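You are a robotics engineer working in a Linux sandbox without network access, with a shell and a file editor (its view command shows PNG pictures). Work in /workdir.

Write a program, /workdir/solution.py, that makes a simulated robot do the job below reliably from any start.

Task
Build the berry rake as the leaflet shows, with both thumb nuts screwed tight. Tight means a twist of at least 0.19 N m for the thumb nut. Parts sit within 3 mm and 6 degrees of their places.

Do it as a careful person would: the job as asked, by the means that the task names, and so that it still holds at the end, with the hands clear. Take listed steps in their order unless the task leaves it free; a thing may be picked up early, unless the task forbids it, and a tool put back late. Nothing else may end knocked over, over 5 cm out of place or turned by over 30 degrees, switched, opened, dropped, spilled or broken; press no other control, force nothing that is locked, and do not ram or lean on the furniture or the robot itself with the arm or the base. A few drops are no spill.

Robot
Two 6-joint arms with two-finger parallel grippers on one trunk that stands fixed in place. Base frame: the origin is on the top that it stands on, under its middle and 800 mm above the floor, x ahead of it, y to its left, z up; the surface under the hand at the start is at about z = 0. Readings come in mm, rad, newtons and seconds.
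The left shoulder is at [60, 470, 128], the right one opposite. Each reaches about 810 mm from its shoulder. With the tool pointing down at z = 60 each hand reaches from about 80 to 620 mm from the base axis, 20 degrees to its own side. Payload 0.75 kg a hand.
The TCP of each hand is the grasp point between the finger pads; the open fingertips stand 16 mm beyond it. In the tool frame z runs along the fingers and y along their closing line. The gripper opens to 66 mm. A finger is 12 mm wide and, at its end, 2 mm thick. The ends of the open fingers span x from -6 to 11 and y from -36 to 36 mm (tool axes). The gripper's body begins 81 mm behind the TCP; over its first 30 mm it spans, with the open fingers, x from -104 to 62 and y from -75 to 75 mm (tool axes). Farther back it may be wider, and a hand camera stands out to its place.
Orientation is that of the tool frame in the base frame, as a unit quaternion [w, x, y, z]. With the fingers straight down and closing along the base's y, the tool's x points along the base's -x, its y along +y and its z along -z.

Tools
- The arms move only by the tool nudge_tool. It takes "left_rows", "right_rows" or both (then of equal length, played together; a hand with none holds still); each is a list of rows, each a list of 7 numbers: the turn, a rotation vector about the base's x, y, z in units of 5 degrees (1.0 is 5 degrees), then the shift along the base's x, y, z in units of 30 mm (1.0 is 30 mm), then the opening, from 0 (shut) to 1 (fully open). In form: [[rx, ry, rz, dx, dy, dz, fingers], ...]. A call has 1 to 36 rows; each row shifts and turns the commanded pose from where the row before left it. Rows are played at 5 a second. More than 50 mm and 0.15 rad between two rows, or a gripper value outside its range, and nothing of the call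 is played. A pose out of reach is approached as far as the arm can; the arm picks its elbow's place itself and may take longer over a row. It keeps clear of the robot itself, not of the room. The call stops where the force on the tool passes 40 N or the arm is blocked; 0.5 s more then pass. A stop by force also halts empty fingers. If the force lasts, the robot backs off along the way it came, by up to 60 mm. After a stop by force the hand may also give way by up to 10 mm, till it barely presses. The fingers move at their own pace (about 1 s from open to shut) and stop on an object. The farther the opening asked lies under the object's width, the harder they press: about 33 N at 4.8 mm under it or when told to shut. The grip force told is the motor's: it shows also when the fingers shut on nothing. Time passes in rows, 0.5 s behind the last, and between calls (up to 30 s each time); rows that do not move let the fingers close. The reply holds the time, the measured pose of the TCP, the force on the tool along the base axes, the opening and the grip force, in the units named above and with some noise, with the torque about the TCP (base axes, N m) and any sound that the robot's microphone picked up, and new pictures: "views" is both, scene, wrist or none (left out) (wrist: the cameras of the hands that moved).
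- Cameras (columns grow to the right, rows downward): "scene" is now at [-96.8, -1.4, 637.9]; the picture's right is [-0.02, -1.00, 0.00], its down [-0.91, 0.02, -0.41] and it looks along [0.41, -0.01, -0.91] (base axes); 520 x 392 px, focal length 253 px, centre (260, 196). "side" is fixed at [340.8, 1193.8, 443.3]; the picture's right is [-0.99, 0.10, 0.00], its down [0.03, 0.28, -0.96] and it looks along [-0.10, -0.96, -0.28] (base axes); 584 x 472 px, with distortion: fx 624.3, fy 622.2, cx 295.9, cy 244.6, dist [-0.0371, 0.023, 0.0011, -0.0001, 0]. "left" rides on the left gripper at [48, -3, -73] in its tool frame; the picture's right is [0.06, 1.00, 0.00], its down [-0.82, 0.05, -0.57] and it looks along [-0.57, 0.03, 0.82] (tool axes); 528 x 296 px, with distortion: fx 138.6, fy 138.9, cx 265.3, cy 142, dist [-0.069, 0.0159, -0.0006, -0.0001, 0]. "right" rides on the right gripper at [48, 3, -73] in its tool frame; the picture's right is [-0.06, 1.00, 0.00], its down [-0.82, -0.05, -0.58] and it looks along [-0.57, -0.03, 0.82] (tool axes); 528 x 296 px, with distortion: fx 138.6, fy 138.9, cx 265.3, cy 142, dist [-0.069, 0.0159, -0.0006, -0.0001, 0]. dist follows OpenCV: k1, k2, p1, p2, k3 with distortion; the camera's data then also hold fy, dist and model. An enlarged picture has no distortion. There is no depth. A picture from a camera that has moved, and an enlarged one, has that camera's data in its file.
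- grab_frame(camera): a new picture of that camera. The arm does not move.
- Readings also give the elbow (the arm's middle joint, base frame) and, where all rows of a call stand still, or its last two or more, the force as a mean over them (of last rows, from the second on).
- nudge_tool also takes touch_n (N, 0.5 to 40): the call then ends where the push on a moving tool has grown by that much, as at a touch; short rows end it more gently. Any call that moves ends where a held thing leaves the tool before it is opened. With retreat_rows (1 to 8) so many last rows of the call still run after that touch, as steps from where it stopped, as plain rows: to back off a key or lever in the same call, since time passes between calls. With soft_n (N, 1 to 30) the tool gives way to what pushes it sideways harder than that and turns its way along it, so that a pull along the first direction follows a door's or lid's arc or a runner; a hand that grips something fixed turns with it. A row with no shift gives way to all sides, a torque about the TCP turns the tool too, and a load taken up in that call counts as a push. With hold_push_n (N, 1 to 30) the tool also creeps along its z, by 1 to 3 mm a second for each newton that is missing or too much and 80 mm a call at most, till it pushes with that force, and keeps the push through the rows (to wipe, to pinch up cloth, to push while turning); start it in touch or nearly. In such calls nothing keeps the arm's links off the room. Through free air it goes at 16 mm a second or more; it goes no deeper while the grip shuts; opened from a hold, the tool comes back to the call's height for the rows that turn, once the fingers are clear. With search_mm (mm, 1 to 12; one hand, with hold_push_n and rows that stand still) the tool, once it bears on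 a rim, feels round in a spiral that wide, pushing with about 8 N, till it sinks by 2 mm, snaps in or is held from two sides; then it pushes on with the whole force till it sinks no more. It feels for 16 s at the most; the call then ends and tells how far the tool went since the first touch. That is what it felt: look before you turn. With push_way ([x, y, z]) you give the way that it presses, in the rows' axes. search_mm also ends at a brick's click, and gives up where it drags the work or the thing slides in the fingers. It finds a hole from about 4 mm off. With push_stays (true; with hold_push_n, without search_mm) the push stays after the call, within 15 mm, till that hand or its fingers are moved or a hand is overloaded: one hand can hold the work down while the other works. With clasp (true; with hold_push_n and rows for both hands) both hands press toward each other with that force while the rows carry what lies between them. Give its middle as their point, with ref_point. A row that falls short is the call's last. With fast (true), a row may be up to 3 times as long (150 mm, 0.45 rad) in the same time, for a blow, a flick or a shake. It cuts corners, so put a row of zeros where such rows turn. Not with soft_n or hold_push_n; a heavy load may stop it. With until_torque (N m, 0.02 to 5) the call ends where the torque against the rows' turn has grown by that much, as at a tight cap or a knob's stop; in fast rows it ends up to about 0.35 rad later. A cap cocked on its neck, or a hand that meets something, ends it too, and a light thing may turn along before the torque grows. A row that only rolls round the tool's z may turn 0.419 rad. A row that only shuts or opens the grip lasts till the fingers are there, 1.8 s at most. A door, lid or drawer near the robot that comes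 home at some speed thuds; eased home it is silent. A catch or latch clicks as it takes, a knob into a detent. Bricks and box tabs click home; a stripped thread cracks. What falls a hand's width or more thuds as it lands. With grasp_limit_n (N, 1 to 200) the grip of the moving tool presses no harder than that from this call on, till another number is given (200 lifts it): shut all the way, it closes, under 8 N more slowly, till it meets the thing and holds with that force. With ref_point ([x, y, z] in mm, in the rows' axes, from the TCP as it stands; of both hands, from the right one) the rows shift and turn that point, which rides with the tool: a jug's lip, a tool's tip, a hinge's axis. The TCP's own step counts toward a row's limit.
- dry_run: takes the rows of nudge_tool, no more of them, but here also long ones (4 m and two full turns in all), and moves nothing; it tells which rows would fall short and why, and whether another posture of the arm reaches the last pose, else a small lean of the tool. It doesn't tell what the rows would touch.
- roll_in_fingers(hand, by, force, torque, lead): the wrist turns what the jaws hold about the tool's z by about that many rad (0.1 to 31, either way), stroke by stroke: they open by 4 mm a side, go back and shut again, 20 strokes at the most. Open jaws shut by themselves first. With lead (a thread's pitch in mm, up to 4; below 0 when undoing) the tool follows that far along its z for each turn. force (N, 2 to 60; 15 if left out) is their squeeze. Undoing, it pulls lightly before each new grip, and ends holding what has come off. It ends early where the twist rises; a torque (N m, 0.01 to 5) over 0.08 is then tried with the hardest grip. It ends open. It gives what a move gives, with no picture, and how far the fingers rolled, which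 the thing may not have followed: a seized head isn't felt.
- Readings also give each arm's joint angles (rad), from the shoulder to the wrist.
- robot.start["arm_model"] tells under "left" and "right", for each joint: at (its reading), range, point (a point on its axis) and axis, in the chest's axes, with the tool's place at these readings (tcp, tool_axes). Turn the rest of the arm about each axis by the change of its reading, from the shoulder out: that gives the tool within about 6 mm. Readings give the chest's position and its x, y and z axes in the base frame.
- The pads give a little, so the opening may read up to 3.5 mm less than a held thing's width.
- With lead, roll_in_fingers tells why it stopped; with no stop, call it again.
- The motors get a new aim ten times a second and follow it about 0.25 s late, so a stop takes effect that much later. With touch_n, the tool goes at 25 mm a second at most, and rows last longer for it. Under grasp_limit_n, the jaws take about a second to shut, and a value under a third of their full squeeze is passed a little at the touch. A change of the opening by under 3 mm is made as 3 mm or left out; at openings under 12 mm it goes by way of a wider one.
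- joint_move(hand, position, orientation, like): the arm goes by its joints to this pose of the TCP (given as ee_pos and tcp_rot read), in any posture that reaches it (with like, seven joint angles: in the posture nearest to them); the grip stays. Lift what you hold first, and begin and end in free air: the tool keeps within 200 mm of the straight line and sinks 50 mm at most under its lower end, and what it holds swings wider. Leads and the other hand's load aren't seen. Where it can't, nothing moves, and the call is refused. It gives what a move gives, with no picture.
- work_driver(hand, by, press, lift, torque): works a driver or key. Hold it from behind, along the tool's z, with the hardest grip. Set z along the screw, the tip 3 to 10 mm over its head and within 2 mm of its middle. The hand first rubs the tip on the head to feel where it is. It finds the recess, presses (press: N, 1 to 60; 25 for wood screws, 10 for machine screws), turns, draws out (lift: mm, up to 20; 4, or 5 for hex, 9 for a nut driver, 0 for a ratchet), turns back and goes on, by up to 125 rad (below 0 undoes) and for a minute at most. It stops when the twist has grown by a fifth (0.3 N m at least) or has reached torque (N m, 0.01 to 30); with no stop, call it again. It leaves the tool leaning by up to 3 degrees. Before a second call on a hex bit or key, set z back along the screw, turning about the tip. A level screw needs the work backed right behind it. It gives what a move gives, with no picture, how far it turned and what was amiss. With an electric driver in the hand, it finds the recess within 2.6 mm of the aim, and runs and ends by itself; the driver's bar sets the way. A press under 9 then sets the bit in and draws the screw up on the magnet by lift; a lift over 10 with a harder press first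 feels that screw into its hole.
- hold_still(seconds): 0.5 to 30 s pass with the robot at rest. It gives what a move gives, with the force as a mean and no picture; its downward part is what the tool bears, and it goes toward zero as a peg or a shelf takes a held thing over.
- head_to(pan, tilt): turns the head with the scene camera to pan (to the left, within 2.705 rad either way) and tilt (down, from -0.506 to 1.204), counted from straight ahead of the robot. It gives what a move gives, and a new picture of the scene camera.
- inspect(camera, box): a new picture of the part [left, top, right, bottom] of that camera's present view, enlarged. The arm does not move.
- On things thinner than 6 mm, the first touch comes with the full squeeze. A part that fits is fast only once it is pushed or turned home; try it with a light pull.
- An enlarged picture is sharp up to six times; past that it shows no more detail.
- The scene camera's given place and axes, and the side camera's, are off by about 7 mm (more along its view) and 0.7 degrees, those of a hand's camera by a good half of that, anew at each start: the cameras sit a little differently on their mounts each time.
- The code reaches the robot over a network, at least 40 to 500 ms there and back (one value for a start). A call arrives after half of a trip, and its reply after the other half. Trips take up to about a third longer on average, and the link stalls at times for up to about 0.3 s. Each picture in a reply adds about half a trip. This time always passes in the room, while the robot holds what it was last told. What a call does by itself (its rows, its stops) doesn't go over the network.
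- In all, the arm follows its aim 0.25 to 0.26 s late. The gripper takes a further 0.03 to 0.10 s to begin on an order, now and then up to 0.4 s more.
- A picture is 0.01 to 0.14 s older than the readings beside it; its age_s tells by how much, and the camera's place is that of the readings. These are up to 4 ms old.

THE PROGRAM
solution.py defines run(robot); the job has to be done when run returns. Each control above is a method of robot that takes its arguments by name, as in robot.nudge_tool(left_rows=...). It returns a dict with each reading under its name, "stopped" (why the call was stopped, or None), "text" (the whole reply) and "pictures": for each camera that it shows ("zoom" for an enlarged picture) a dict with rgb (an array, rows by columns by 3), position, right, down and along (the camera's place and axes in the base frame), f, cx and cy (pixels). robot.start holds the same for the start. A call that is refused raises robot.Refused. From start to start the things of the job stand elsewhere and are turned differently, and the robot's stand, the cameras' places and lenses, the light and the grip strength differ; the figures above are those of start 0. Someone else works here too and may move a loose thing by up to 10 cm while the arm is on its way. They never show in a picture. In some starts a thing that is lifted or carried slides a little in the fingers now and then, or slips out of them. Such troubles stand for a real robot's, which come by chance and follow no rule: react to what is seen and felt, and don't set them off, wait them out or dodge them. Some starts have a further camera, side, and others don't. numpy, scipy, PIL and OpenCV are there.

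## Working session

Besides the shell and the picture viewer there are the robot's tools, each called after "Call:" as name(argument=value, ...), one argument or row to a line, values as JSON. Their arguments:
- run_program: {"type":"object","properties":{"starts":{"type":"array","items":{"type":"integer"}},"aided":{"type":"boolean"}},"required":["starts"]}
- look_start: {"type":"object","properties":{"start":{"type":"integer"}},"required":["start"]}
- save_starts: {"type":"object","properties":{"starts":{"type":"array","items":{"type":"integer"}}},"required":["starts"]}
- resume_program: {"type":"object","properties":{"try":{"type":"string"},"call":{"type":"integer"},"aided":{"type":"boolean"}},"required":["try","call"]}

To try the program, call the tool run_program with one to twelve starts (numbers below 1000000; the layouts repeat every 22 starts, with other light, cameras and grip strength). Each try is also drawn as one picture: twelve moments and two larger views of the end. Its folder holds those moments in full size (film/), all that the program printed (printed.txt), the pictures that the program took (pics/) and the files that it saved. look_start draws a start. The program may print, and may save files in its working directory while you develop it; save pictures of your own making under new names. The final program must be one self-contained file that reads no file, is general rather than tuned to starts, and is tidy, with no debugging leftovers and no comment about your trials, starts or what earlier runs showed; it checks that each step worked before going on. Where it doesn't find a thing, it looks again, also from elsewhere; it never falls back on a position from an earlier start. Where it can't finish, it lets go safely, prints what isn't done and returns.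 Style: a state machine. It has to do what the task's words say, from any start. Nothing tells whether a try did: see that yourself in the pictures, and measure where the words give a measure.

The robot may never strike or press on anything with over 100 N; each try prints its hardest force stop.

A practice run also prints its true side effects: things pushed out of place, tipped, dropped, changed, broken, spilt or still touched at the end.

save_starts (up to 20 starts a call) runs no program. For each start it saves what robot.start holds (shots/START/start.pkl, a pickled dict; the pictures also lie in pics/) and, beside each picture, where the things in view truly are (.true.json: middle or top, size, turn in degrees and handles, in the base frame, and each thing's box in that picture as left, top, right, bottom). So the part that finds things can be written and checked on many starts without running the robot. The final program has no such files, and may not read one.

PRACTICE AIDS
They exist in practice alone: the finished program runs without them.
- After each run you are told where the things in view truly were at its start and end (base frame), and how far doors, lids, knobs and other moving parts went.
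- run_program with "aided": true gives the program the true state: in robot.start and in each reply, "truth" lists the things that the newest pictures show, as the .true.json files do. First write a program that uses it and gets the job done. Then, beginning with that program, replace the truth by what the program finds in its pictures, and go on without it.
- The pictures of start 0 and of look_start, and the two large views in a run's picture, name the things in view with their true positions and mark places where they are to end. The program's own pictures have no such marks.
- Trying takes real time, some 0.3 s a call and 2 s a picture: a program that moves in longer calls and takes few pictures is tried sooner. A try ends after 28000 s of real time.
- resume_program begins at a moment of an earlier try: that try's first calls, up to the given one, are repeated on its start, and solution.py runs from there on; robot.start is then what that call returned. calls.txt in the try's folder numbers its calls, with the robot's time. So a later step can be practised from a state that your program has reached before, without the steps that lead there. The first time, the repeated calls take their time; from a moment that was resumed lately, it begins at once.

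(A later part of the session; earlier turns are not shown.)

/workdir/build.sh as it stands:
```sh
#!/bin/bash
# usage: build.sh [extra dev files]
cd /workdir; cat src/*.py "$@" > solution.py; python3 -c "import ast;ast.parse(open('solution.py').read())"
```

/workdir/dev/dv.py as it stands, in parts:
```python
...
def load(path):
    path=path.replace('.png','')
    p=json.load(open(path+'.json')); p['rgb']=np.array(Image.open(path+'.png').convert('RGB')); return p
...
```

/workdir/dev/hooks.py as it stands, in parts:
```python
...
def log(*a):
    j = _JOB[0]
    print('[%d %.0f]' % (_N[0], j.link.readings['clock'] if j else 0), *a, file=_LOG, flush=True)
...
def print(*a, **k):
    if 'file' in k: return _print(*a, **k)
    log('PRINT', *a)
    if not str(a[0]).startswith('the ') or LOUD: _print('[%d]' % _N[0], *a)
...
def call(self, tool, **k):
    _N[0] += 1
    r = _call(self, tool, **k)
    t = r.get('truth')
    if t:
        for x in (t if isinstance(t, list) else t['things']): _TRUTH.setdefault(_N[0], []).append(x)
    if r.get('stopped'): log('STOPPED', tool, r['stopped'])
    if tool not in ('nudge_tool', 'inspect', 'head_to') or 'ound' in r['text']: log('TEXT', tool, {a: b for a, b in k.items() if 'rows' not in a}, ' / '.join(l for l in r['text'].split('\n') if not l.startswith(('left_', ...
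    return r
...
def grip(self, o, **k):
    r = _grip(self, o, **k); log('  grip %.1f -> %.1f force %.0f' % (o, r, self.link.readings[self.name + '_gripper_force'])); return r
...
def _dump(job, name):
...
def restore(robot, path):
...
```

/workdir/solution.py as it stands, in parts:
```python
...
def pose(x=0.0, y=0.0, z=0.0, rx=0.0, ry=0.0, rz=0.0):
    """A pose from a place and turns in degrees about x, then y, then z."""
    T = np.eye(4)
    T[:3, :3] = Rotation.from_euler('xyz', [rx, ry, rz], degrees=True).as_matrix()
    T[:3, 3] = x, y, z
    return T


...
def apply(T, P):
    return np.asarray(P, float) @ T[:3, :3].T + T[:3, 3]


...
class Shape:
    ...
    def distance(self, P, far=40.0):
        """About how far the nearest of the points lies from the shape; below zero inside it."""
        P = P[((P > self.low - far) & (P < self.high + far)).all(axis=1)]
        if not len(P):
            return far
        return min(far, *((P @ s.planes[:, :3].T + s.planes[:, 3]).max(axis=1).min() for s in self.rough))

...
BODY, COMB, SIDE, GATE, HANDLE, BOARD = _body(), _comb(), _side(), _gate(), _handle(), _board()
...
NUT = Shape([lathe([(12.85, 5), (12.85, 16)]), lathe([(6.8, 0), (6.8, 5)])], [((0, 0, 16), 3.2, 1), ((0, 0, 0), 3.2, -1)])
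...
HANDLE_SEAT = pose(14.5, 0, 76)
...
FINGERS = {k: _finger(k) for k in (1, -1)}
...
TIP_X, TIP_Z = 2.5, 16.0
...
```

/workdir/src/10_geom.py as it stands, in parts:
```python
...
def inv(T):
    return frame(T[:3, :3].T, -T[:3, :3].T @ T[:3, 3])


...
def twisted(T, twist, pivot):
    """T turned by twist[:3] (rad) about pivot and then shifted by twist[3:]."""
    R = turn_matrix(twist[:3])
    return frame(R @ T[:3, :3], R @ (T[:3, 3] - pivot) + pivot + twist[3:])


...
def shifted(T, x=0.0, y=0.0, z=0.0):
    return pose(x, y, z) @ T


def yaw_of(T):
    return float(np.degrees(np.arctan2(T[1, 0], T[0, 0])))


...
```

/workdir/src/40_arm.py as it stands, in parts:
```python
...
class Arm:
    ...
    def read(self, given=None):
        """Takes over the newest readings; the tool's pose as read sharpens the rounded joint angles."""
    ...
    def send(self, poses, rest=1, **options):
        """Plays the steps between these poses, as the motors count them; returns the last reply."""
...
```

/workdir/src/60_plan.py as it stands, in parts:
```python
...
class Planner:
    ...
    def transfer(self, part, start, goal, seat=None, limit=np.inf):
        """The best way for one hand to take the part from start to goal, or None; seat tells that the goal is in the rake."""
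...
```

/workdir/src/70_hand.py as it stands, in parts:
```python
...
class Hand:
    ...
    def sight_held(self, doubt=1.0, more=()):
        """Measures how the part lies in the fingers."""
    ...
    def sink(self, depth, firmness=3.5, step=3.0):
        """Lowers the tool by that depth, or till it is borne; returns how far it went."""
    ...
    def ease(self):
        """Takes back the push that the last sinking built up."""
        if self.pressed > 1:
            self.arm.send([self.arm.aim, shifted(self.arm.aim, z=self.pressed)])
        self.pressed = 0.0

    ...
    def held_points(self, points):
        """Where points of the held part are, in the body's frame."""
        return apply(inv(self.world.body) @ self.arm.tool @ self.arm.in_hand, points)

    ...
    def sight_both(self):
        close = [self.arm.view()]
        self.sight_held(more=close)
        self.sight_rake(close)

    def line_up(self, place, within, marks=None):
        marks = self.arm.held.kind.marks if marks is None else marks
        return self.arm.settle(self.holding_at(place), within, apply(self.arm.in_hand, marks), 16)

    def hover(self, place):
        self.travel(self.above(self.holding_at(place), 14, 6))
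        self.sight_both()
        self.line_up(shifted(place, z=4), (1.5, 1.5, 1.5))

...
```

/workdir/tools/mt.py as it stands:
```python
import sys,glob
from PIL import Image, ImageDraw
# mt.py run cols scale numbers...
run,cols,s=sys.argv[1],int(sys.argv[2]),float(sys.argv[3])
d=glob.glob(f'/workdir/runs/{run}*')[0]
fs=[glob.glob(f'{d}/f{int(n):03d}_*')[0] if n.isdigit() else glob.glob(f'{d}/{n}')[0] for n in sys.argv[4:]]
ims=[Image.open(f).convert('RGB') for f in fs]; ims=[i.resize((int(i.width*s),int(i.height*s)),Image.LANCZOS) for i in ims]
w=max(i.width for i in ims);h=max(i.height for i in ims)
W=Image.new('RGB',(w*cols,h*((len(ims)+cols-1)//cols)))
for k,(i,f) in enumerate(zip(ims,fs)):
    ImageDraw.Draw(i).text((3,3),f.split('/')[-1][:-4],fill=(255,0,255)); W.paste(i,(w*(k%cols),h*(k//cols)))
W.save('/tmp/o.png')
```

```bash
cd /workdir; ls runs/012_start16 | head -80 | tr '\n' ' '; tail -25 runs/012_start16/log.txt | cut -c1-160; cat shots/16/pics/*scene.true.json | python3 -c "
import json,sys
d=json.load(sys.stdin)
for x in (d if isinstance(d,list) else d['things']): print(x)" | cut -c1-250
```

```text
calls.txt drives.pkl f001_sight_held.jpg f002_sight_rake.jpg f003_sight_held.jpg f004_sight_rake.jpg f005_sight_held.jpg f006_sight_rake.jpg f007_sight_held.jpg f008_sight_rake.jpg f009_sight_held.jpg f010_sight_rake.jpg f011_sight_held.jpg f012_sight_rake.jpg f013_check_seated.jpg f014_confirm.jpg f015_sight_part.jpg f016_sight_part.jpg f017_sight_held.jpg f018_sight_held.jpg f019_sight_rake.jpg f020_sight_held.jpg f021_sight_rake.jpg f022_sight_rake.jpg f023_check_seated.jpg f024_confirm.jpg f025_sight_part.jpg f026_sight_part.jpg f027_sight_held.jpg f028_sight_held.jpg f029_sight_rake.jpg f030_sight_held.jpg f031_sight_rake.jpg f032_sight_rake.jpg f033_check_seated.jpg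 f034_confirm.jpg f035_sight_part.jpg f036_sight_part.jpg f037_sight_held.jpg f038_sight_held.jpg f039_sight_rake.jpg f040_sight_held.jpg f041_sight_rake.jpg f042_sight_held.jpg f043_sight_rake.jpg f044_sight_rake.jpg f045_check_seated.jpg f046_confirm.jpg f047_confirm.jpg f048_sight_part.jpg f049_sight_part.jpg f050_sight_held.jpg film film.png log.txt pics printed.txt solution.py state_216.pkl state_273.pkl state_275.pkl state_279.pkl state_289.pkl state_309.pkl state_311.pkl state_315.pkl state_326.pkl state_358.pkl state_360.pkl state_364.pkl state_378.pkl state_433.pkl state_435.pkl state_440.pkl state_458.pkl [424 624]      sink 3.0>3.2 [ 0.3 -0.2] F [4. 2. 3.]
[425 625]      sink 3.0>2.1 [ 0.1 -0.1] F [1. 1. 3.]
[426 626]      sink 3.0>2.9 [ 0.1 -0.3] F [2. 1. 2.]
[427 628]      sink 3.0>4.7 [-0.3  0. ] F [ 3. -0.  3.]
[428 629]      sink 3.0>2.2 [-0.2 -0.1] F [0. 0. 3.]
[429 630]      sink 3.0>0.2 [-0.1 -0. ] F [ 2.  2. 10.]
[430 631]      sink 3.0>0.0 [ 0.8 -0. ] F [ 0. -0. 15.]
[432 634]   grip 30.0 -> 29.8 force 0
[433 637] == VERIFY 
[435 637]   fit f044_sight_rake.jpg match 0.58 n 836 [ 0.02  0.35  0.06 -1.53 -0.72  0.13]
[435 637]   fit f045_check_seated.jpg match 0.69 n 248 [-0.2   0.29  0.15 -0.45 -0.29 -0.09]
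[435 637] PRINT the handle sits 0.5 mm and 0.4 degrees off its place
[435 637] == CHOOSE 
[435 637] == LOCATE 
[439 645]   fit f046_confirm.jpg match 0.85 n 58 [-0.    0.17 -0.01  0.01 -0.07 -0.02]
[440 645]   fit f047_confirm.jpg match 0.84 n 59 [-0.04  0.01  0.05  0.05  0.01 -0.08]
[440 645] == PLAN 
[440 645] == PICK second nut right cost 0.0 lean 0 yaw 91 ->[ 336.53 -310.43   95.12]
[443 654]   fit f048_sight_part.jpg match 0.74 n 61 [-0.07  0.07 -0.45 -1.2  -0.05  1.3 ]
[446 658]   fit f049_sight_part.jpg match 0.66 n 61 [ 0.    0.1  -0.16  0.15 -0.05  0.19]
[455 671]   settle True 7 [[-0.5, -1.0, -0.8]]
[456 673]   grip 0.0 -> 24.2 force 33
[458 675]   fit f050_sight_held.jpg match 0.66 n 55 [ 0.41 -0.23 -0.05  0.07 -0.   -0.48]
[458 675] == FIT 
[458 675] == SCREW 
{'name': 'steel comb', 'centre': [263.0, -105.0, 20.0], 'size': [106.0, 92.0, 14.0], 'yaw': -90.0, 'tilt': 0, 'foot_top_z': [13.0, 27.0], 'box': [232, 156, 273, 190]}
{'name': 'red side', 'centre': [383.0, -15.0, 41.0], 'size': [180.0, 8.0, 56.0], 'yaw': -90.0, 'tilt': 0, 'foot_top_z': [13.0, 69.0], 'box': [185, 131, 243, 156]}
{'name': 'red side', 'centre': [328.0, -15.0, 41.0], 'size': [180.0, 8.0, 56.0], 'yaw': -90.0, 'tilt': 0, 'foot_top_z': [13.0, 69.0], 'box': [188, 145, 247, 170]}
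{'name': 'blue gate', 'centre': [223.0, -405.0, 30.0], 'size': [139.0, 8.0, 34.0], 'yaw': -90.0, 'tilt': 0, 'foot_top_z': [13.0, 47.0], 'box': [331, 149, 374, 165]}
{'name': 'top board', 'centre': [363.0, -427.0, 28.0], 'size': [144.0, 58.0, 10.0], 'yaw': -90.0, 'tilt': 0, 'foot_top_z': [23.0, 33.0], 'box': [314, 111, 362, 135]}
{'name': 'rake handle', 'centre': [346.0, -555.0, 42.0], 'size': [124.0, 90.0, 58.0], 'yaw': 0.0, 'tilt': 0, 'foot_top_z': [13.0, 71.0], 'box': [361, 105, 394, 136]}
{'name': 'thumb nut', 'centre': [175.0, -82.0, 10.0], 'size': [26.0, 26.0, 16.0], 'yaw': -19.0, 'tilt': 32, 'foot_top_z': [-5.0, 26.0], 'box': [249, 198, 259, 207]}
{'name': 'thumb nut', 'centre': [271.0, -16.0, 21.0], 'size': [26.0, 26.0, 16.0], 'yaw': 47.0, 'tilt': 0, 'foot_top_z': [13.0, 29.0], 'box': [218, 173, 228, 182]}
{'name': 'measuring jug', 'centre': [475.0, 440.0, 73.0], 'size': [173.0, 120.0, 145.0], 'yaw': 0.0, 'tilt': 0, 'foot_top_z': [0.0, 145.0], 'handles': [[555.0, 440.0, 80.0]], 'box': [1, 114, 84, 181]}
{'name': 'plant label', 'centre': [328.0, 435.0, 1.0], 'size': [62.0, 105.0, 2.0], 'yaw': -90.0, 'tilt': 0, 'foot_top_z': [0.0, 2.0], 'box': [56, 188, 71, 220]}
{'name': 'ball of twine', 'centre': [316.0, 347.0, 35.0], 'size': [73.0, 73.0, 70.0], 'yaw': -96.0, 'tilt': 0, 'foot_top_z': [0.0, 70.0], 'box': [70, 179, 110, 210]}
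{'name': 'dry leaf', 'centre': [426.0, 639.0, 2.0], 'size': [26.0, 11.0, 5.0], 'yaw': -48.0, 'tilt': 0, 'foot_top_z': [0.0, 5.0]}
{'name': 'potting scoop', 'centre': [220.0, 346.0, 21.0], 'size': [219.0, 75.0, 41.0], 'yaw': -91.0, 'tilt': 0, 'foot_top_z': [0.0, 41.0], 'handles': [[221.0, 281.0, 25.0]], 'box': [54, 212, 136, 249]}
{'name': 'measuring spoon', 'centre': [510.0, 306.0, 4.0], 'size': [122.0, 39.0, 19.0], 'yaw': -25.0, 'tilt': 10, 'foot_top_z': [-16.0, 25.0], 'box': [101, 126, 120, 160]}
{'name': 'small spray bottle trigger', 'centre': [280.0, -714.0, 180.0], 'handles': [[283.0, -720.0, 175.0]], 'moves': 'turns', 'axis': [0.94, 0.34, 0.0], 'pivot': [279.0, -710.0, 203.0], 'now': -0.0, 'shut_open': [0.0, 20.0]}
{'name': 'mycorrhizae pouch', 'centre': [459.0, 178.0, 54.0], 'size': [152.0, 52.0, 100.0], 'yaw': -121.0, 'tilt': 43, 'foot_top_z': [0.0, 109.0], 'box': [123, 112, 168, 158]}
```

```bash
cd /workdir; cat > dev/x1.py <<'EOF'
def truth(job, names=('nut', 'body', 'handle')):
    r = job.link.call('grab_frame', camera='scene')
    t = r.get('truth') or []
    for x in (t if isinstance(t, list) else t['things']):
        if any(n in x['name'] for n in names): log('   TRUE', {k: v for k, v in x.items() if k not in ('box', 'size')})
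def run(robot):
    job, st = restore(robot, '/workdir/runs/012_start16/state_458.pkl')
    h = job.hand; arm = h.arm; seat = job.transfer.seat; kind = arm.held.kind
    log('in_hand', arm.in_hand[:3, 3], 'body', job.world.body[:3, 3])
    h.hover(shifted(seat, z=kind.entry))
    h.sight_both()
    h.line_up(shifted(seat, 0, 0, kind.entry + 2), (kind.play, kind.play, 1.0))
    log('lined', h.held_points(kind.marks), 'q', arm.q)
    truth(job)
    h.sink(12, step=2.0)
    log('sunk', h.held_points(kind.marks), h.pressed)
    truth(job)
    h.ease()
    h.sight_held()
    log('eased', h.held_points(kind.marks), arm.force)
    _dump(job, 'screw')
EOF
./build.sh dev/hooks.py dev/x1.py
```

```text
(no output)
```

Call:
resume_program(
  try="012_start16",
  call=458,
  aided=true,
)

```text
start 16: the program ran to its end; ended at 704 s after 23 calls; force stops 0; side effects: rake nut is still touched; picture: runs/013_start16/film.png
truly, at the start (base frame, mm): steel comb middle [263.0, -105.0, 20.0], turned -90.0 degrees; red side middle [383.0, -15.0, 41.0], turned -90.0 degrees; red side middle [328.0, -15.0, 41.0], turned -90.0 degrees; blue gate middle [223.0, -405.0, 30.0], turned -90.0 degrees; top board middle [363.0, -427.0, 28.0], turned -90.0 degrees; rake handle middle [346.0, -555.0, 42.0], turned 0.0 degrees; thumb nut middle [175.0, -82.0, 10.0], turned -19.0 degrees; thumb nut middle [271.0, -16.0, 21.0], turned 47.0 degrees; measuring jug middle [475.0, 440.0, 73.0], turned 0.0 degrees; plant label middle [328.0, 435.0, 1.0], turned -90.0 degrees; ball of twine middle [316.0, 347.0, 35.0], turned -96.0 degrees; dry leaf middle [426.0, 639.0, 2.0], turned -48.0 degrees; potting scoop middle [220.0, 346.0, 21.0], turned -91.0 degrees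; measuring spoon middle [510.0, 306.0, 4.0], turned -25.0 degrees; small spray bottle trigger middle [280.0, -714.0, 180.0], turned to -0.0 degrees (shut 0.0, open 20.0); mycorrhizae pouch middle [459.0, 178.0, 54.0], turned -121.0 degrees
truly, at the end (base frame, mm): steel comb middle [246.0, -257.0, 30.0], turned -90.0 degrees; red side middle [292.0, -192.0, 51.0], turned 0.0 degrees; red side middle [292.0, -323.0, 51.0], turned 0.0 degrees; blue gate middle [303.0, -257.0, 60.0], turned -90.0 degrees; top board middle [323.0, -257.0, 84.0], turned -90.0 degrees; rake handle middle [338.0, -258.0, 118.0], turned -90.0 degrees; thumb nut middle [175.0, -82.0, 10.0], turned -19.0 degrees; thumb nut middle [339.0, -307.0, 108.0], turned 16.0 degrees; rake body middle [324.0, -257.0, 62.0], turned -90.0 degrees; rake parts board middle [298.0, -255.0, 15.0], turned -90.0 degrees; berry rake leaflet middle [525.0, -355.0, 133.0], turned -90.0 degrees; potting scoop middle [220.0, 346.0, 21.0], turned -91.0 degrees; ball of twine middle [316.0, 347.0, 35.0], turned -96.0 degrees; plant label middle [328.0, 435.0, 1.0], turned -90.0 degrees; measuring jug middle [475.0, 440.0, 73.0], turned 0.0 degrees; small spray bottle middle [270.0, -685.0, 112.0], turned 110.0 degrees
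truly, parts that move: small spray bottle trigger turns from 0 (shut) to 20 (open) degrees: -0 at the start, -0 to -0 on the way, -0 at the end
```

```bash
cd /workdir; cat runs/013_start16/log.txt | cut -c1-200; ls runs/013_start16/film; python3 tools/mt.py 013 3 0.6 1 2 3 4 5
```

```text
[458 676] in_hand [-1.29 -0.16 23.5 ] body [ 321.88 -260.3    13.23]
[463 683]   fit f001_sight_held.jpg match 0.71 n 110 [-0.   -0.08  0.01 -0.02 -0.03 -0.02]
[464 683]   fit f002_sight_rake.jpg match 0.64 n 1105 [ 0.19  0.   -0.22 -0.12 -0.01  0.27]
[467 687]   fit f003_sight_held.jpg match 0.66 n 110 [-0.01  0.07  0.01  0.01 -0.02  0.06]
[468 687]   fit f004_sight_rake.jpg match 0.61 n 1074 [ 0.07  0.25 -0.13  0.02 -0.17  0.66]
[471 693]   settle True 3 [[0.1, 0.1, -0.4]]
[471 693] lined [[ 14.6  -49.9   99.59]] q [ 0.55 -0.05  1.95 -0.05  1.27 -0.46]
[472 693] TEXT grab_frame {'camera': 'scene'} taken
[472 693]    TRUE {'name': 'rake handle', 'centre': [338.0, -257.0, 118.0], 'yaw': -90.0, 'tilt': 0, 'foot_top_z': [89.0, 147.0]}
[472 693]    TRUE {'name': 'thumb nut', 'centre': [175.0, -82.0, 10.0], 'yaw': -19.0, 'tilt': 31, 'foot_top_z': [-5.0, 26.0]}
[472 693]    TRUE {'name': 'thumb nut', 'centre': [339.0, -307.0, 121.0], 'yaw': 16.0, 'tilt': 0, 'foot_top_z': [113.0, 129.0]}
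[472 693]    TRUE {'name': 'rake body', 'centre': [324.0, -257.0, 62.0], 'yaw': -90.0, 'tilt': 0, 'foot_top_z': [13.0, 111.0]}
[473 695]      sink 2.0>1.1 [0.  0.5] F [1. 1. 3.]
[474 696]      sink 2.0>1.3 [-0.4 -0.2] F [ 0. -0.  3.]
[475 698]      sink 2.0>2.1 [0.  0.5] F [ 1. -1.  3.]
[476 699]      sink 2.0>1.6 [0.1 0.5] F [1. 0. 3.]
[477 700]      sink 2.0>2.7 [-0.   0.3] F [-0.  1.  3.]
[478 702]      sink 2.0>2.1 [-0.4 -0.3] F [1. 0. 2.]
[479 703]      sink 1.4>1.6 [ 0.1 -0.4] F [-0. -1.  2.]
[479 703] sunk [[ 14.64 -50.34  87.15]] 0.0
[480 703] TEXT grab_frame {'camera': 'scene'} taken
[480 703]    TRUE {'name': 'rake handle', 'centre': [338.0, -258.0, 118.0], 'yaw': -90.0, 'tilt': 0, 'foot_top_z': [89.0, 147.0]}
[480 703]    TRUE {'name': 'thumb nut', 'centre': [175.0, -82.0, 10.0], 'yaw': -19.0, 'tilt': 31, 'foot_top_z': [-5.0, 26.0]}
[480 703]    TRUE {'name': 'thumb nut', 'centre': [339.0, -307.0, 108.0], 'yaw': 16.0, 'tilt': 0, 'foot_top_z': [100.0, 116.0]}
[480 703]    TRUE {'name': 'rake body', 'centre': [324.0, -257.0, 62.0], 'yaw': -90.0, 'tilt': 0, 'foot_top_z': [13.0, 111.0]}
[481 703]   fit f005_sight_held.jpg match 0.74 n 55 [-0.15 -0.09  0.01 -0.01  0.01  0.01]
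[481 703] eased [[ 14.46 -50.42  87.23]] [-0.5 -0.8  1.6]
00_331s.png
01_367s.png
02_388s.png
03_431s.png
04_454s.png
05_506s.png
06_534s.png
07_592s.png
08_624s.png
09_692s.png
10_694s.png
11_704s.png
```

View /tmp/o.png

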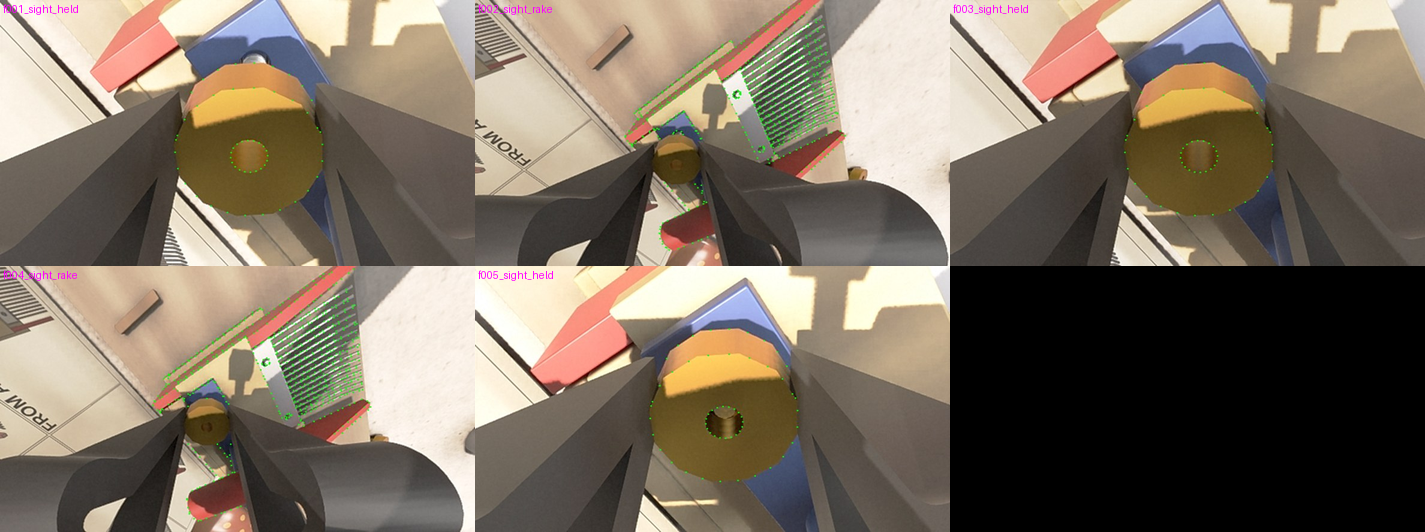

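```bash
cd /workdir; cat > dev/x1.py <<'EOF'
def truth(job, names=('nut', 'body', 'handle')):
    r = job.link.call('grab_frame', camera='scene')
    t = r.get('truth') or []
    for x in (t if isinstance(t, list) else t['things']):
        if any(n in x['name'] for n in names) and x['centre'][2] > 30: log('   TRUE', {k: v for k, v in x.items() if k not in ('box', 'size')})
def run(robot):
    job, st = restore(robot, '/workdir/runs/013_start16/state_481.pkl')
    h = job.hand; arm = h.arm; seat = job.transfer.seat; kind = arm.held.kind
    h.sink(6, step=1.5, firmness=2.5)
    log('sunk', h.held_points(kind.marks), h.pressed)
    truth(job)
    h.ease()
    log('eased', h.held_points(kind.marks), arm.force)
    _dump(job, 'screw')
    for k in range(3):
        r = job.link.call('roll_in_fingers', hand='right', by=6.3, lead=1.0, torque=0.25)
        log(r['text']); log({k: v for k, v in r.items() if not k.startswith(('left', 'right', 'chest', 'text', 'truth'))})
        arm.read(); log('tool', (inv(job.world.body) @ arm.tool)[:3, 3], arm.q)
        truth(job)
        job.link.call('inspect', camera='right', box=[130, 40, 400, 190])
EOF
./build.sh dev/hooks.py dev/x1.py
```

```text
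(no output)
```

Call:
resume_program(
  try="013_start16",
  call=481,
  aided=true,
)

```text
start 16: the program ran to its end; ended at 919 s after 13 calls; force stops 0; side effects: rake handle is still touched; picture: runs/014_start16/film.png
truly, at the start (base frame, mm): steel comb middle [263.0, -105.0, 20.0], turned -90.0 degrees; red side middle [383.0, -15.0, 41.0], turned -90.0 degrees; red side middle [328.0, -15.0, 41.0], turned -90.0 degrees; blue gate middle [223.0, -405.0, 30.0], turned -90.0 degrees; top board middle [363.0, -427.0, 28.0], turned -90.0 degrees; rake handle middle [346.0, -555.0, 42.0], turned 0.0 degrees; thumb nut middle [175.0, -82.0, 10.0], turned -19.0 degrees; thumb nut middle [271.0, -16.0, 21.0], turned 47.0 degrees; measuring jug middle [475.0, 440.0, 73.0], turned 0.0 degrees; plant label middle [328.0, 435.0, 1.0], turned -90.0 degrees; ball of twine middle [316.0, 347.0, 35.0], turned -96.0 degrees; dry leaf middle [426.0, 639.0, 2.0], turned -48.0 degrees; potting scoop middle [220.0, 346.0, 21.0], turned -91.0 degrees; measuring spoon middle [510.0, 306.0, 4.0], turned -25.0 degrees; small spray bottle trigger middle [280.0, -714.0, 180.0], turned to -0.0 degrees (shut 0.0, open 20.0); mycorrhizae pouch middle [459.0, 178.0, 54.0], turned -121.0 degrees
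truly, at the end (base frame, mm): steel comb middle [268.0, -267.0, 30.0], turned -83.0 degrees; red side middle [306.0, -196.0, 51.0], turned 7.0 degrees; red side middle [323.0, -326.0, 51.0], turned 8.0 degrees; blue gate middle [325.0, -260.0, 60.0], turned -83.0 degrees; top board middle [345.0, -256.0, 84.0], turned -82.0 degrees; rake handle middle [363.0, -254.0, 119.0], turned -83.0 degrees; thumb nut middle [175.0, -82.0, 10.0], turned -18.0 degrees; thumb nut middle [367.0, -304.0, 107.0], turned -12.0 degrees; rake body middle [346.0, -257.0, 62.0], turned -83.0 degrees; rake parts board middle [298.0, -255.0, 15.0], turned -90.0 degrees; berry rake leaflet middle [525.0, -355.0, 133.0], turned -90.0 degrees; potting scoop middle [220.0, 346.0, 21.0], turned -91.0 degrees; ball of twine middle [316.0, 347.0, 35.0], turned -96.0 degrees; plant label middle [328.0, 435.0, 1.0], turned -90.0 degrees; measuring jug middle [475.0, 440.0, 73.0], turned 0.0 degrees; small spray bottle middle [270.0, -685.0, 112.0], turned 110.0 degrees
truly, parts that move: small spray bottle trigger turns from 0 (shut) to 20 (open) degrees: -0 at the start, -0 to -0 on the way, -0 at the end
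```

```bash
cd /workdir; cat runs/014_start16/log.txt | grep -v "^left\|^chest\|^head" | cut -c1-420; ls runs/014_start16/pics
```

```text
[482 705]      sink 1.5>0.0 [0. 0.] F [ 0. -0.  5.]
[483 707]      sink 1.5>0.1 [ 0.1 -0.1] F [ 1. -2. 11.]
[483 707] sunk [[ 14.68 -50.43  86.93]] 2.923503318194065
[484 707] TEXT grab_frame {'camera': 'scene'} taken
[484 707]    TRUE {'name': 'rake handle', 'centre': [338.0, -258.0, 118.0], 'yaw': -90.0, 'tilt': 0, 'foot_top_z': [89.0, 147.0]}
[484 707]    TRUE {'name': 'thumb nut', 'centre': [339.0, -307.0, 108.0], 'yaw': 16.0, 'tilt': 0, 'foot_top_z': [100.0, 116.0]}
[484 707]    TRUE {'name': 'rake body', 'centre': [324.0, -257.0, 62.0], 'yaw': -90.0, 'tilt': 0, 'foot_top_z': [13.0, 111.0]}
[485 709] eased [[ 14.82 -50.28  86.86]] [ 0.3 -1.1  6.2]
[486 786] TEXT roll_in_fingers {'hand': 'right', 'by': 6.3, 'lead': 1.0, 'torque': 0.25} fingers rolled: 3.159 / strokes: 4
[486 786] clock: 785.7
right_ee_pos: [350.2, -313.7, 115.3]
right_tcp_rot: [0.023, 0.953, 0.301, -0.019]
right_wrist_force: [0.0, -3.2, 2.6]
right_mean force: [0.2, -2.39, 2.43]
right_moment: [0.14, -0.04, 0.09]
right_opening: 65.6
right_gripper_force: 0.0
right_joint angles: [0.515, 0.005, 0.0, 1.953, -0.037, 1.23, 3.058]
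right_elbow: [113.0, -440.1, 428.0]
fingers rolled: 3.159
strokes: 4
[486 786] {'stopped': None, 'clock': 785.7, 'head pan, tilt': [0.0, 1.0], 'fingers rolled': 3.159, 'strokes': 4, 'pictures': {}}
[486 786] tool [ 24.02 -54.16 103.09] [ 0.52  0.    1.95 -0.04  1.23  3.06]
[487 786] TEXT grab_frame {'camera': 'scene'} taken
[487 786]    TRUE {'name': 'rake handle', 'centre': [344.0, -249.0, 118.0], 'yaw': -87.0, 'tilt': 1, 'foot_top_z': [88.0, 148.0]}
[487 786]    TRUE {'name': 'thumb nut', 'centre': [348.0, -299.0, 107.0], 'yaw': 164.0, 'tilt': 0, 'foot_top_z': [99.0, 115.0]}
[487 786]    TRUE {'name': 'rake body', 'centre': [330.0, -250.0, 62.0], 'yaw': -87.0, 'tilt': 0, 'foot_top_z': [13.0, 111.0]}
[489 852] TEXT roll_in_fingers {'hand': 'right', 'by': 6.3, 'lead': 1.0, 'torque': 0.25} fingers rolled: 1.763 / strokes: 2
[489 852] clock: 852.0
right_ee_pos: [350.8, -311.8, 115.1]
right_tcp_rot: [0.01, 0.795, 0.606, -0.025]
right_wrist_force: [2.3, 3.0, 2.1]
right_mean force: [3.13, 2.4, 1.87]
right_moment: [-0.01, 0.1, 0.01]
right_opening: 66.0
right_gripper_force: 0.0
right_joint angles: [0.515, 0.009, 0.0, 1.948, -0.028, 1.232, 2.361]
right_elbow: [114.0, -439.1, 427.0]
fingers rolled: 1.763
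strokes: 2
[489 852] {'stopped': None, 'clock': 852.0, 'head pan, tilt': [0.0, 1.0], 'fingers rolled': 1.763, 'strokes': 2, 'pictures': {}}
[489 852] tool [ 24.57 -52.25 103.08] [ 0.51  0.01  1.95 -0.03  1.23  2.36]
[490 852] TEXT grab_frame {'camera': 'scene'} taken
[490 852]    TRUE {'name': 'rake handle', 'centre': [345.0, -251.0, 118.0], 'yaw': -87.0, 'tilt': 0, 'foot_top_z': [89.0, 147.0]}
[490 852]    TRUE {'name': 'thumb nut', 'centre': [348.0, -302.0, 107.0], 'yaw': 61.0, 'tilt': 0, 'foot_top_z': [99.0, 115.0]}
[490 852]    TRUE {'name': 'rake body', 'centre': [331.0, -253.0, 62.0], 'yaw': -87.0, 'tilt': 0, 'foot_top_z': [13.0, 111.0]}
[492 918] TEXT roll_in_fingers {'hand': 'right', 'by': 6.3, 'lead': 1.0, 'torque': 0.25} fingers rolled: 1.588 / strokes: 2
[492 918] clock: 917.9
right_ee_pos: [357.5, -312.7, 110.9]
right_tcp_rot: [-0.011, 0.421, 0.907, -0.029]
right_wrist_force: [-2.3, -2.2, 3.5]
right_mean force: [-2.11, -1.11, 3.56]
right_moment: [0.25, -0.03, 0.05]
right_opening: 65.6
right_gripper_force: 0.0
right_joint angles: [0.497, 0.04, 0.0, 1.925, -0.019, 1.236, 1.374]
right_elbow: [123.1, -435.8, 425.2]
fingers rolled: 1.588
strokes: 2
[492 918] {'stopped': None, 'clock': 917.9, 'head pan, tilt': [0.0, 1.0], 'fingers rolled': 1.588, 'strokes': 2, 'pictures': {}}
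[492 918] tool [ 31.52 -53.17  98.86] [ 0.5   0.04  1.93 -0.02  1.24  1.37]
[493 918] TEXT grab_frame {'camera': 'scene'} taken
[493 918]    TRUE {'name': 'rake handle', 'centre': [363.0, -254.0, 119.0], 'yaw': -83.0, 'tilt': 4, 'foot_top_z': [86.0, 151.0]}
[493 918]    TRUE {'name': 'thumb nut', 'centre': [367.0, -304.0, 107.0], 'yaw': -12.0, 'tilt': 0, 'foot_top_z': [99.0, 115.0]}
[493 918]    TRUE {'name': 'rake body', 'centre': [346.0, -257.0, 62.0], 'yaw': -83.0, 'tilt': 0, 'foot_top_z': [13.0, 111.0]}
535_zoom.json
535_zoom.png
538_scene.json
538_scene.png
542_scene.json
542_scene.png
543_zoom.json
543_zoom.png
546_scene.json
546_scene.png
547_zoom.json
547_zoom.png
550_scene.json
550_scene.png
551_zoom.json
551_zoom.png
```

```bash
cd /workdir; python3 tools/mt.py 014 3 0.9 pics/543_zoom.png pics/547_zoom.png pics/551_zoom.png; cat runs/014_start16/calls.txt | tail -14 | cut -c1-200
```

```text
481 703.9 s inspect
482 705.4 s nudge_tool
483 706.7 s nudge_tool
484 707.1 s grab_frame
485 708.6 s nudge_tool
486 785.7 s roll_in_fingers
487 786.1 s grab_frame
488 786.7 s inspect
489 852.0 s roll_in_fingers
490 852.4 s grab_frame
491 853.0 s inspect
492 917.9 s roll_in_fingers
493 918.3 s grab_frame
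494 918.9 s inspect
```

View /tmp/o.png

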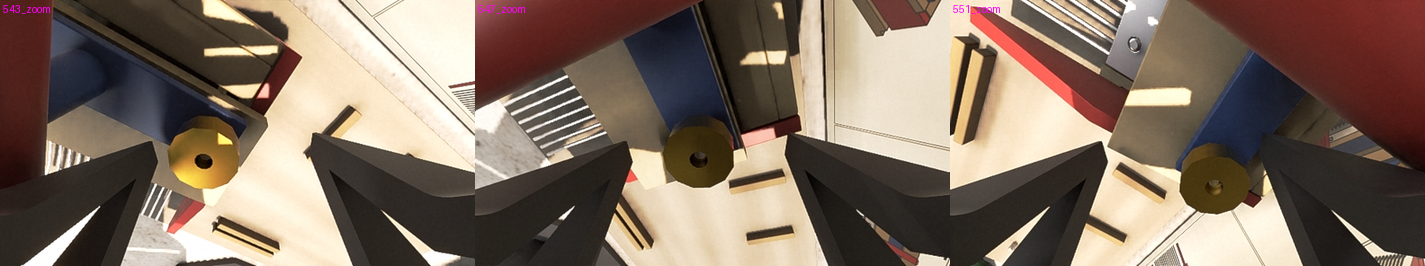

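View /workdir/runs/014_start16/film.png

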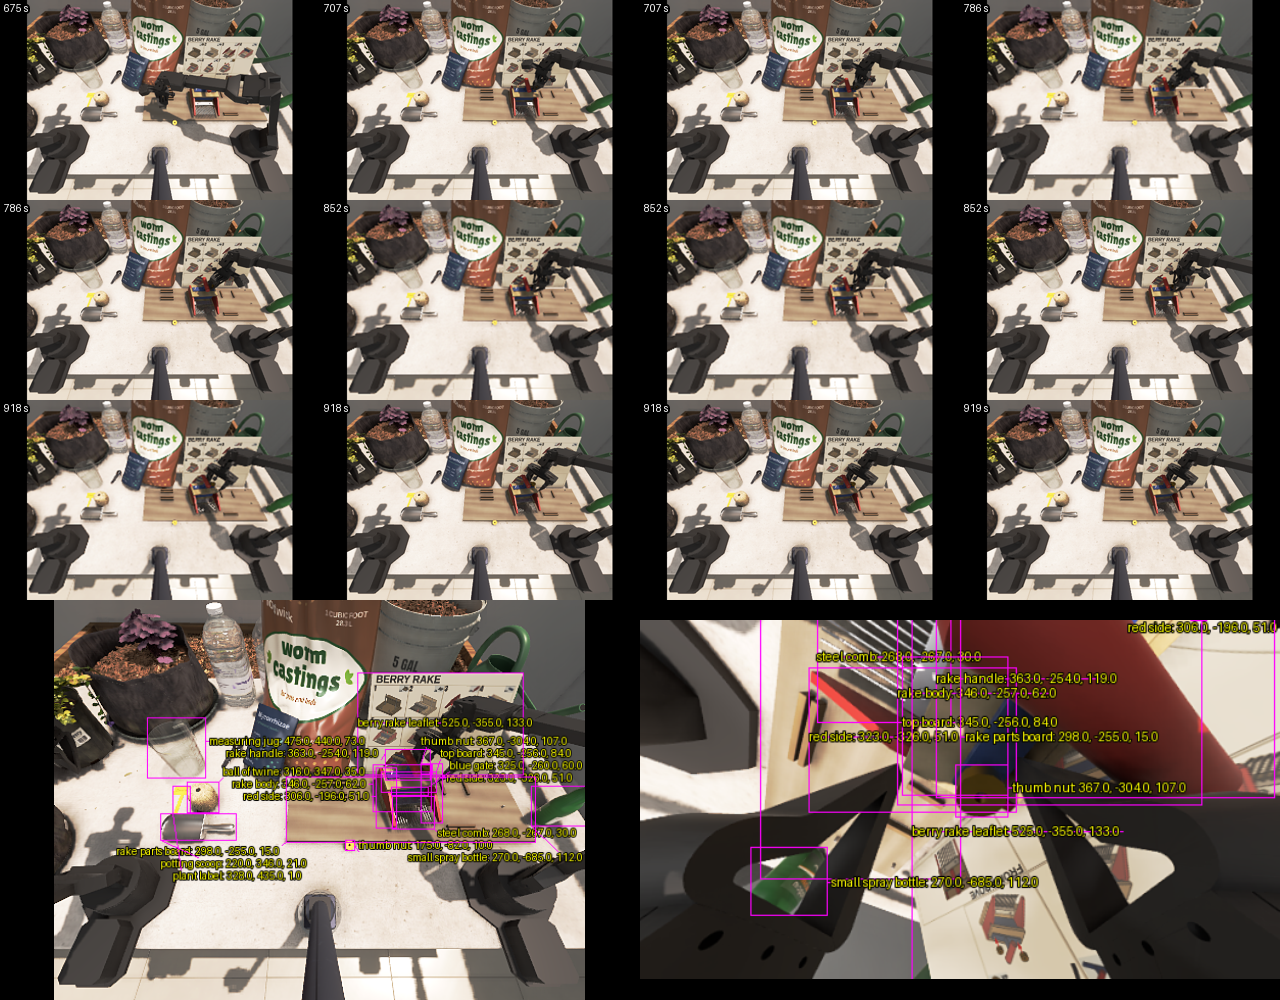

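```bash
cd /workdir
./build.sh; python3 - <<'EOF'
exec(open('/workdir/solution.py').read())
h=np.linspace(0,1,26)[:,None]
W=FINGERS[1].solids[0].points
dense=np.vstack([W[i]+h*(W[4+i]-W[i]) for i in range(4)])
for tip in (89,92,95):
  for op in (24.5,30):
    row=[]
    for yaw in range(0,181,10):
        T=pose(14.5,-50,tip,rz=yaw)@pose(ry=180)@pose(z=-TIP_Z)
        f=dense+(0,op/2,0); c=np.vstack([f,f*(1,-1,1)])
        row.append(HANDLE.distance(apply(inv(HANDLE_SEAT)@T,c)))
    print(tip,op,'cam outside',np.round(row).astype(int))
    row=[]
    for yaw in range(0,-181,-10):
        T=pose(14.5,-50,tip,rz=yaw)@pose(ry=180)@pose(z=-TIP_Z)
        f=dense+(0,op/2,0); c=np.vstack([f,f*(1,-1,1)])
        row.append(HANDLE.distance(apply(inv(HANDLE_SEAT)@T,c)))
    print(tip,op,'cam inside ',np.round(row).astype(int))
EOF
```

```text
89 24.5 cam outside [ 4  1  0 -1  0  2  4  7  7  7  7  7  4  2  0 -1  0  1  4]
89 24.5 cam inside  [4 2 1 2 3 6 7 7 7 7 7 7 7 6 3 2 1 2 4]
89 30 cam outside [ 1 -1 -2 -3 -2  0  3  7  7  7  7  7  3  0 -2 -3 -2 -1  1]
89 30 cam inside  [ 1  0 -1  0  1  4  7  7  7  7  7  7  7  4  1  0 -1  0  1]
92 24.5 cam outside [ 5  3  1  1  2  3  6 10 10 10 10 10  6  3  2  1  1  3  5]
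92 24.5 cam inside  [ 5  4  3  3  5  7 10 10 10 10 10 10 10  7  5  3  3  4  5]
92 30 cam outside [ 3  1 -1 -1  0  2  5  9 10 10 10  9  5  2  0 -1 -1  1  3]
92 30 cam inside  [ 3  1  1  1  3  6  9 10 10 10 10 10  9  6  3  1  1  1  3]
95 24.5 cam outside [ 7  4  3  3  3  5  8 11 13 13 13 11  8  5  3  3  3  4  7]
95 24.5 cam inside  [ 7  5  4  5  6  8 12 13 13 13 13 13 12  8  6  5  4  5  7]
95 30 cam outside [ 4  2  1  1  2  4  6 10 13 13 13 10  6  4  2  1  1  2  4]
95 30 cam inside  [ 4  3  2  3  4  7 11 13 13 13 13 13 11  7  4  3  2  3  4]
```

```bash
cd /workdir; cat > dev/x1.py <<'EOF'
def truth(job, names=('nut', 'body')):
    r = job.link.call('grab_frame', camera='scene')
    t = r.get('truth') or []
    log('   TRUE', [(x['centre'], x['yaw']) for x in (t if isinstance(t, list) else t['things']) if any(n in x['name'] for n in names) and x['centre'][2] > 30])
def roll(arm, deg, rows, rest=0, **o):
    axis = arm.aim[:3, 2].copy(); P = [arm.aim]
    for k in range(rows): P.append(twisted(P[-1], np.r_[axis * np.radians(deg) / rows, 0, 0, 0], P[-1][:3, 3]))
    return arm.send(P, rest=rest, **o)
def run(robot):
    job, st = restore(robot, '/workdir/runs/014_start16/state_485.pkl')
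    h = job.hand; arm = h.arm; seat = job.transfer.seat; kind = arm.held.kind
    psi = lambda: yaw_of(inv(job.world.body) @ arm.tool @ pose(ry=180))
    log('psi', psi(), (inv(job.world.body) @ arm.tool)[:3, 3])
    arm.held = None
    arm.grip(30)
    roll(arm, psi() - 120, 8)
    log('psi', psi(), (inv(job.world.body) @ arm.tool)[:3, 3])
    for k in range(40):
        arm.grip(0); o = arm.opening; q = arm.q[5]; t0 = job.link.readings['clock']
        r = roll(arm, 60.5, 8, until_torque=0.15)
        m = r['right_moment']; went = np.degrees(arm.q[5] - q)
        log(k, 'open %.1f>%.1f went %.1f M' % (o, arm.opening, went), m, 'F', arm.force, (inv(job.world.body) @ arm.tool)[:3, 3].round(1), r['stopped'])
        if r['stopped'] or went < 55:
            truth(job); _dump(job, 'screw'); break
        arm.grip(30)
        roll(arm, psi() - 120.3, 8)
        if k % 6 == 5: truth(job)
        if k > 25: _dump(job, 'screw')
EOF
sed -i "s/if tool not in ('nudge_tool', 'inspect', 'head_to')/if tool not in ('nudge_tool', 'inspect', 'head_to', 'grab_frame')/" dev/hooks.py
./build.sh dev/hooks.py dev/x1.py
```

```text
(no output)
```

Call:
resume_program(
  try="014_start16",
  call=485,
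  aided=true,
)

```text
start 16: the program ran to its end; ended at 1023 s after 142 calls; force stops 0; side effects: rake nut is still touched; picture: runs/015_start16/film.png
truly, at the start (base frame, mm): steel comb middle [263.0, -105.0, 20.0], turned -90.0 degrees; red side middle [383.0, -15.0, 41.0], turned -90.0 degrees; red side middle [328.0, -15.0, 41.0], turned -90.0 degrees; blue gate middle [223.0, -405.0, 30.0], turned -90.0 degrees; top board middle [363.0, -427.0, 28.0], turned -90.0 degrees; rake handle middle [346.0, -555.0, 42.0], turned 0.0 degrees; thumb nut middle [175.0, -82.0, 10.0], turned -19.0 degrees; thumb nut middle [271.0, -16.0, 21.0], turned 47.0 degrees; measuring jug middle [475.0, 440.0, 73.0], turned 0.0 degrees; plant label middle [328.0, 435.0, 1.0], turned -90.0 degrees; ball of twine middle [316.0, 347.0, 35.0], turned -96.0 degrees; dry leaf middle [426.0, 639.0, 2.0], turned -48.0 degrees; potting scoop middle [220.0, 346.0, 21.0], turned -91.0 degrees; measuring spoon middle [510.0, 306.0, 4.0], turned -25.0 degrees; small spray bottle trigger middle [280.0, -714.0, 180.0], turned to -0.0 degrees (shut 0.0, open 20.0); mycorrhizae pouch middle [459.0, 178.0, 54.0], turned -121.0 degrees
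truly, at the end (base frame, mm): steel comb middle [250.0, -248.0, 30.0], turned -98.0 degrees; red side middle [305.0, -189.0, 51.0], turned -8.0 degrees; red side middle [287.0, -319.0, 51.0], turned -8.0 degrees; blue gate middle [307.0, -255.0, 60.0], turned -98.0 degrees; top board middle [327.0, -258.0, 84.0], turned -97.0 degrees; rake handle middle [342.0, -260.0, 118.0], turned -97.0 degrees; thumb nut middle [175.0, -82.0, 10.0], turned -18.0 degrees; thumb nut middle [335.0, -310.0, 102.0], turned 177.0 degrees; rake body middle [328.0, -258.0, 62.0], turned -98.0 degrees; rake parts board middle [298.0, -255.0, 15.0], turned -90.0 degrees; berry rake leaflet middle [525.0, -355.0, 133.0], turned -90.0 degrees; potting scoop middle [220.0, 346.0, 21.0], turned -91.0 degrees; ball of twine middle [316.0, 347.0, 35.0], turned -96.0 degrees; plant label middle [328.0, 435.0, 1.0], turned -90.0 degrees; measuring jug middle [475.0, 440.0, 73.0], turned 0.0 degrees; small spray bottle middle [270.0, -685.0, 112.0], turned 110.0 degrees
truly, parts that move: small spray bottle trigger turns from 0 (shut) to 20 (open) degrees: -0 at the start, -0 to -0 on the way, -0 at the end
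```

```bash
cd /workdir; cat runs/015_start16/log.txt | grep -v "grip " | cut -c1-220
```

```text
[485 709] psi 59.88871511879562 [ 14.47 -50.93 110.55]
[487 713] psi 119.69064871850566 [ 12.33 -50.7  107.77]
[489 718] 0 open 24.4>24.4 went 60.5 M [0.03, 0.19, 0.08] F [4.6 1.2 3.5] [ 13.2 -50.7 107.5] None
[493 727] 1 open 24.4>24.4 went 60.1 M [0.07, 0.12, 0.12] F [4.7 2.  0.2] [ 12.7 -50.2 107.2] None
[497 736] 2 open 24.4>24.4 went 60.5 M [0.04, 0.15, 0.05] F [ 1.5 -0.8  0.8] [ 12.8 -50.4 107.2] None
[501 745] 3 open 24.4>24.4 went 60.6 M [0.03, 0.15, 0.05] F [2.4 1.2 0.5] [ 12.4 -49.8 106.8] None
[505 755] 4 open 24.4>24.4 went 60.2 M [0.05, 0.13, 0.08] F [ 2.6  0.2 -0.5] [ 12.6 -50.2 106.9] None
[509 764] 5 open 24.4>24.4 went 60.5 M [0.01, 0.18, 0.09] F [1.9 0.7 2.3] [ 12.8 -49.8 106.9] None
[512 768]    TRUE [([335.0, -310.0, 107.0], 14.0), ([322.0, -259.0, 62.0], -92.0)]
[514 773] 6 open 24.4>24.4 went 60.2 M [0.08, 0.16, 0.12] F [6.1 2.2 0.7] [ 13.4 -49.8 106.3] None
[518 782] 7 open 24.4>24.4 went 60.8 M [0.05, 0.14, 0.09] F [3.2 0.6 0.5] [ 13.7 -50.4 106.6] None
[522 791] 8 open 24.4>24.4 went 60.8 M [0.09, 0.17, 0.1] F [3.9 1.2 0.6] [ 13.5 -50.2 106. ] None
[526 800] 9 open 24.4>24.4 went 60.8 M [0.11, 0.03, 0.09] F [2.4 0.6 0.1] [ 12.8 -50.4 105.8] None
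[530 809] 10 open 24.4>24.4 went 60.6 M [0.04, 0.12, 0.08] F [2.9 0.3 0.5] [ 13.3 -50.4 105.9] None
[534 818] 11 open 24.4>24.4 went 60.7 M [0.02, 0.17, 0.1] F [7.  1.7 2.5] [ 13.8 -49.9 106.2] None
[537 822]    TRUE [([336.0, -310.0, 106.0], 14.0), ([323.0, -260.0, 62.0], -92.0)]
[539 828] 12 open 24.4>24.4 went 60.5 M [-0.04, 0.07, 0.1] F [3.7 0.6 0.1] [ 13.8 -51.2 106.2] None
[543 837] 13 open 24.4>24.4 went 60.4 M [0.14, 0.07, 0.1] F [ 5.2  2.9 -0.3] [ 13.5 -50.  106.1] None
[547 846] 14 open 24.4>24.4 went 60.8 M [0.12, -0.02, 0.06] F [3.9 0.5 0.1] [ 13.6 -50.6 106.2] None
[551 855] 15 open 24.4>24.4 went 60.7 M [0.03, 0.15, 0.08] F [5.2 2.5 1.1] [ 13.9 -50.2 106.6] None
[555 864] 16 open 24.4>24.4 went 60.7 M [0.04, 0.18, 0.09] F [2.9 1.  0.5] [ 13.3 -50.6 106. ] None
[559 874] 17 open 24.4>24.4 went 60.5 M [0.17, -0.14, 0.12] F [ 2.9  0.1 -0.3] [ 13.6 -50.8 106.5] None
[562 878]    TRUE [([336.0, -311.0, 105.0], 14.0), ([323.0, -261.0, 62.0], -92.0)]
[564 883] 18 open 24.4>24.4 went 60.3 M [0.03, 0.23, 0.08] F [5.  2.9 1.2] [ 13.5 -50.5 106.1] None
[568 893] 19 open 24.4>24.4 went 60.9 M [0.05, 0.17, 0.05] F [3.6 0.6 0.2] [ 12.8 -51.  106.3] None
[572 902] 20 open 24.4>24.4 went 60.5 M [-0.08, 0.17, 0.12] F [ 3.1 -1.   0.3] [ 13.3 -50.8 106.2] None
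[576 910] 21 open 24.4>24.4 went 60.4 M [0.16, 0.05, 0.11] F [ 4.5 -0.1 -0.4] [ 13.8 -50.5 106.1] None
[580 920] 22 open 24.4>24.4 went 60.5 M [0.06, 0.2, 0.08] F [4.5 1.2 0.4] [ 13.2 -50.6 106.1] None
[584 930] 23 open 24.4>24.4 went 60.7 M [0.02, 0.26, 0.09] F [3.9 1.9 2.2] [ 13.2 -50.5 105.9] None
[587 934]    TRUE [([335.0, -311.0, 104.0], 14.0), ([322.0, -260.0, 62.0], -92.0)]
[589 939] 24 open 24.4>24.4 went 60.6 M [0.05, 0.19, 0.11] F [ 5.1  1.3 -0.5] [ 12.1 -50.5 106. ] None
[593 949] 25 open 24.4>24.4 went 60.1 M [-0.06, 0.22, 0.12] F [3.1 1.6 3.1] [ 12.8 -50.5 106. ] None
[597 958] 26 open 24.4>24.4 went 60.6 M [0.11, 0.21, 0.05] F [ 3.6  1.2 -0.1] [ 13.6 -50.3 106.5] None
[601 966] 27 open 24.4>24.4 went 60.6 M [0.05, 0.2, 0.09] F [7.1 3.1 0.5] [ 13.7 -49.9 106.3] None
[605 976] 28 open 24.4>24.4 went 60.2 M [0.18, 0.0, 0.08] F [ 1.7 -0.1 -0.6] [ 12.5 -50.9 106.2] None
[609 985] 29 open 24.4>24.4 went 60.5 M [0.12, 0.09, 0.1] F [ 3.5  0.2 -0.3] [ 13.2 -50.1 106. ] None
[612 990]    TRUE [([335.0, -311.0, 103.0], 15.0), ([323.0, -260.0, 62.0], -92.0)]
[614 995] 30 open 24.4>24.4 went 60.4 M [0.13, 0.07, 0.07] F [ 3.4  0.4 -0.3] [ 13.1 -50.5 106. ] None
[618 1004] 31 open 24.4>24.4 went 60.2 M [0.05, 0.23, 0.11] F [4.7 2.7 2.1] [ 13.  -50.4 106. ] None
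[622 1014] 32 open 24.4>24.4 went 60.6 M [-0.04, 0.22, 0.22] F [5.9 0.9 0.9] [ 12.6 -50.6 106. ] None
[626 1022] STOPPED nudge_tool stopped in row 4 (right hand): the torque grew by the amount asked; the commanded pose is now the measured one
[626 1022] 33 open 24.4>24.4 went 20.6 M [-0.11, 0.01, -0.22] F [1.  2.8 1.1] [ 10.9 -49.7 106. ] stopped in row 4 (right hand): the torque grew by the amount asked; the commanded pose is now the measured one
[627 1022]    TRUE [([335.0, -310.0, 102.0], 176.0), ([328.0, -258.0, 62.0], -98.0)]
```

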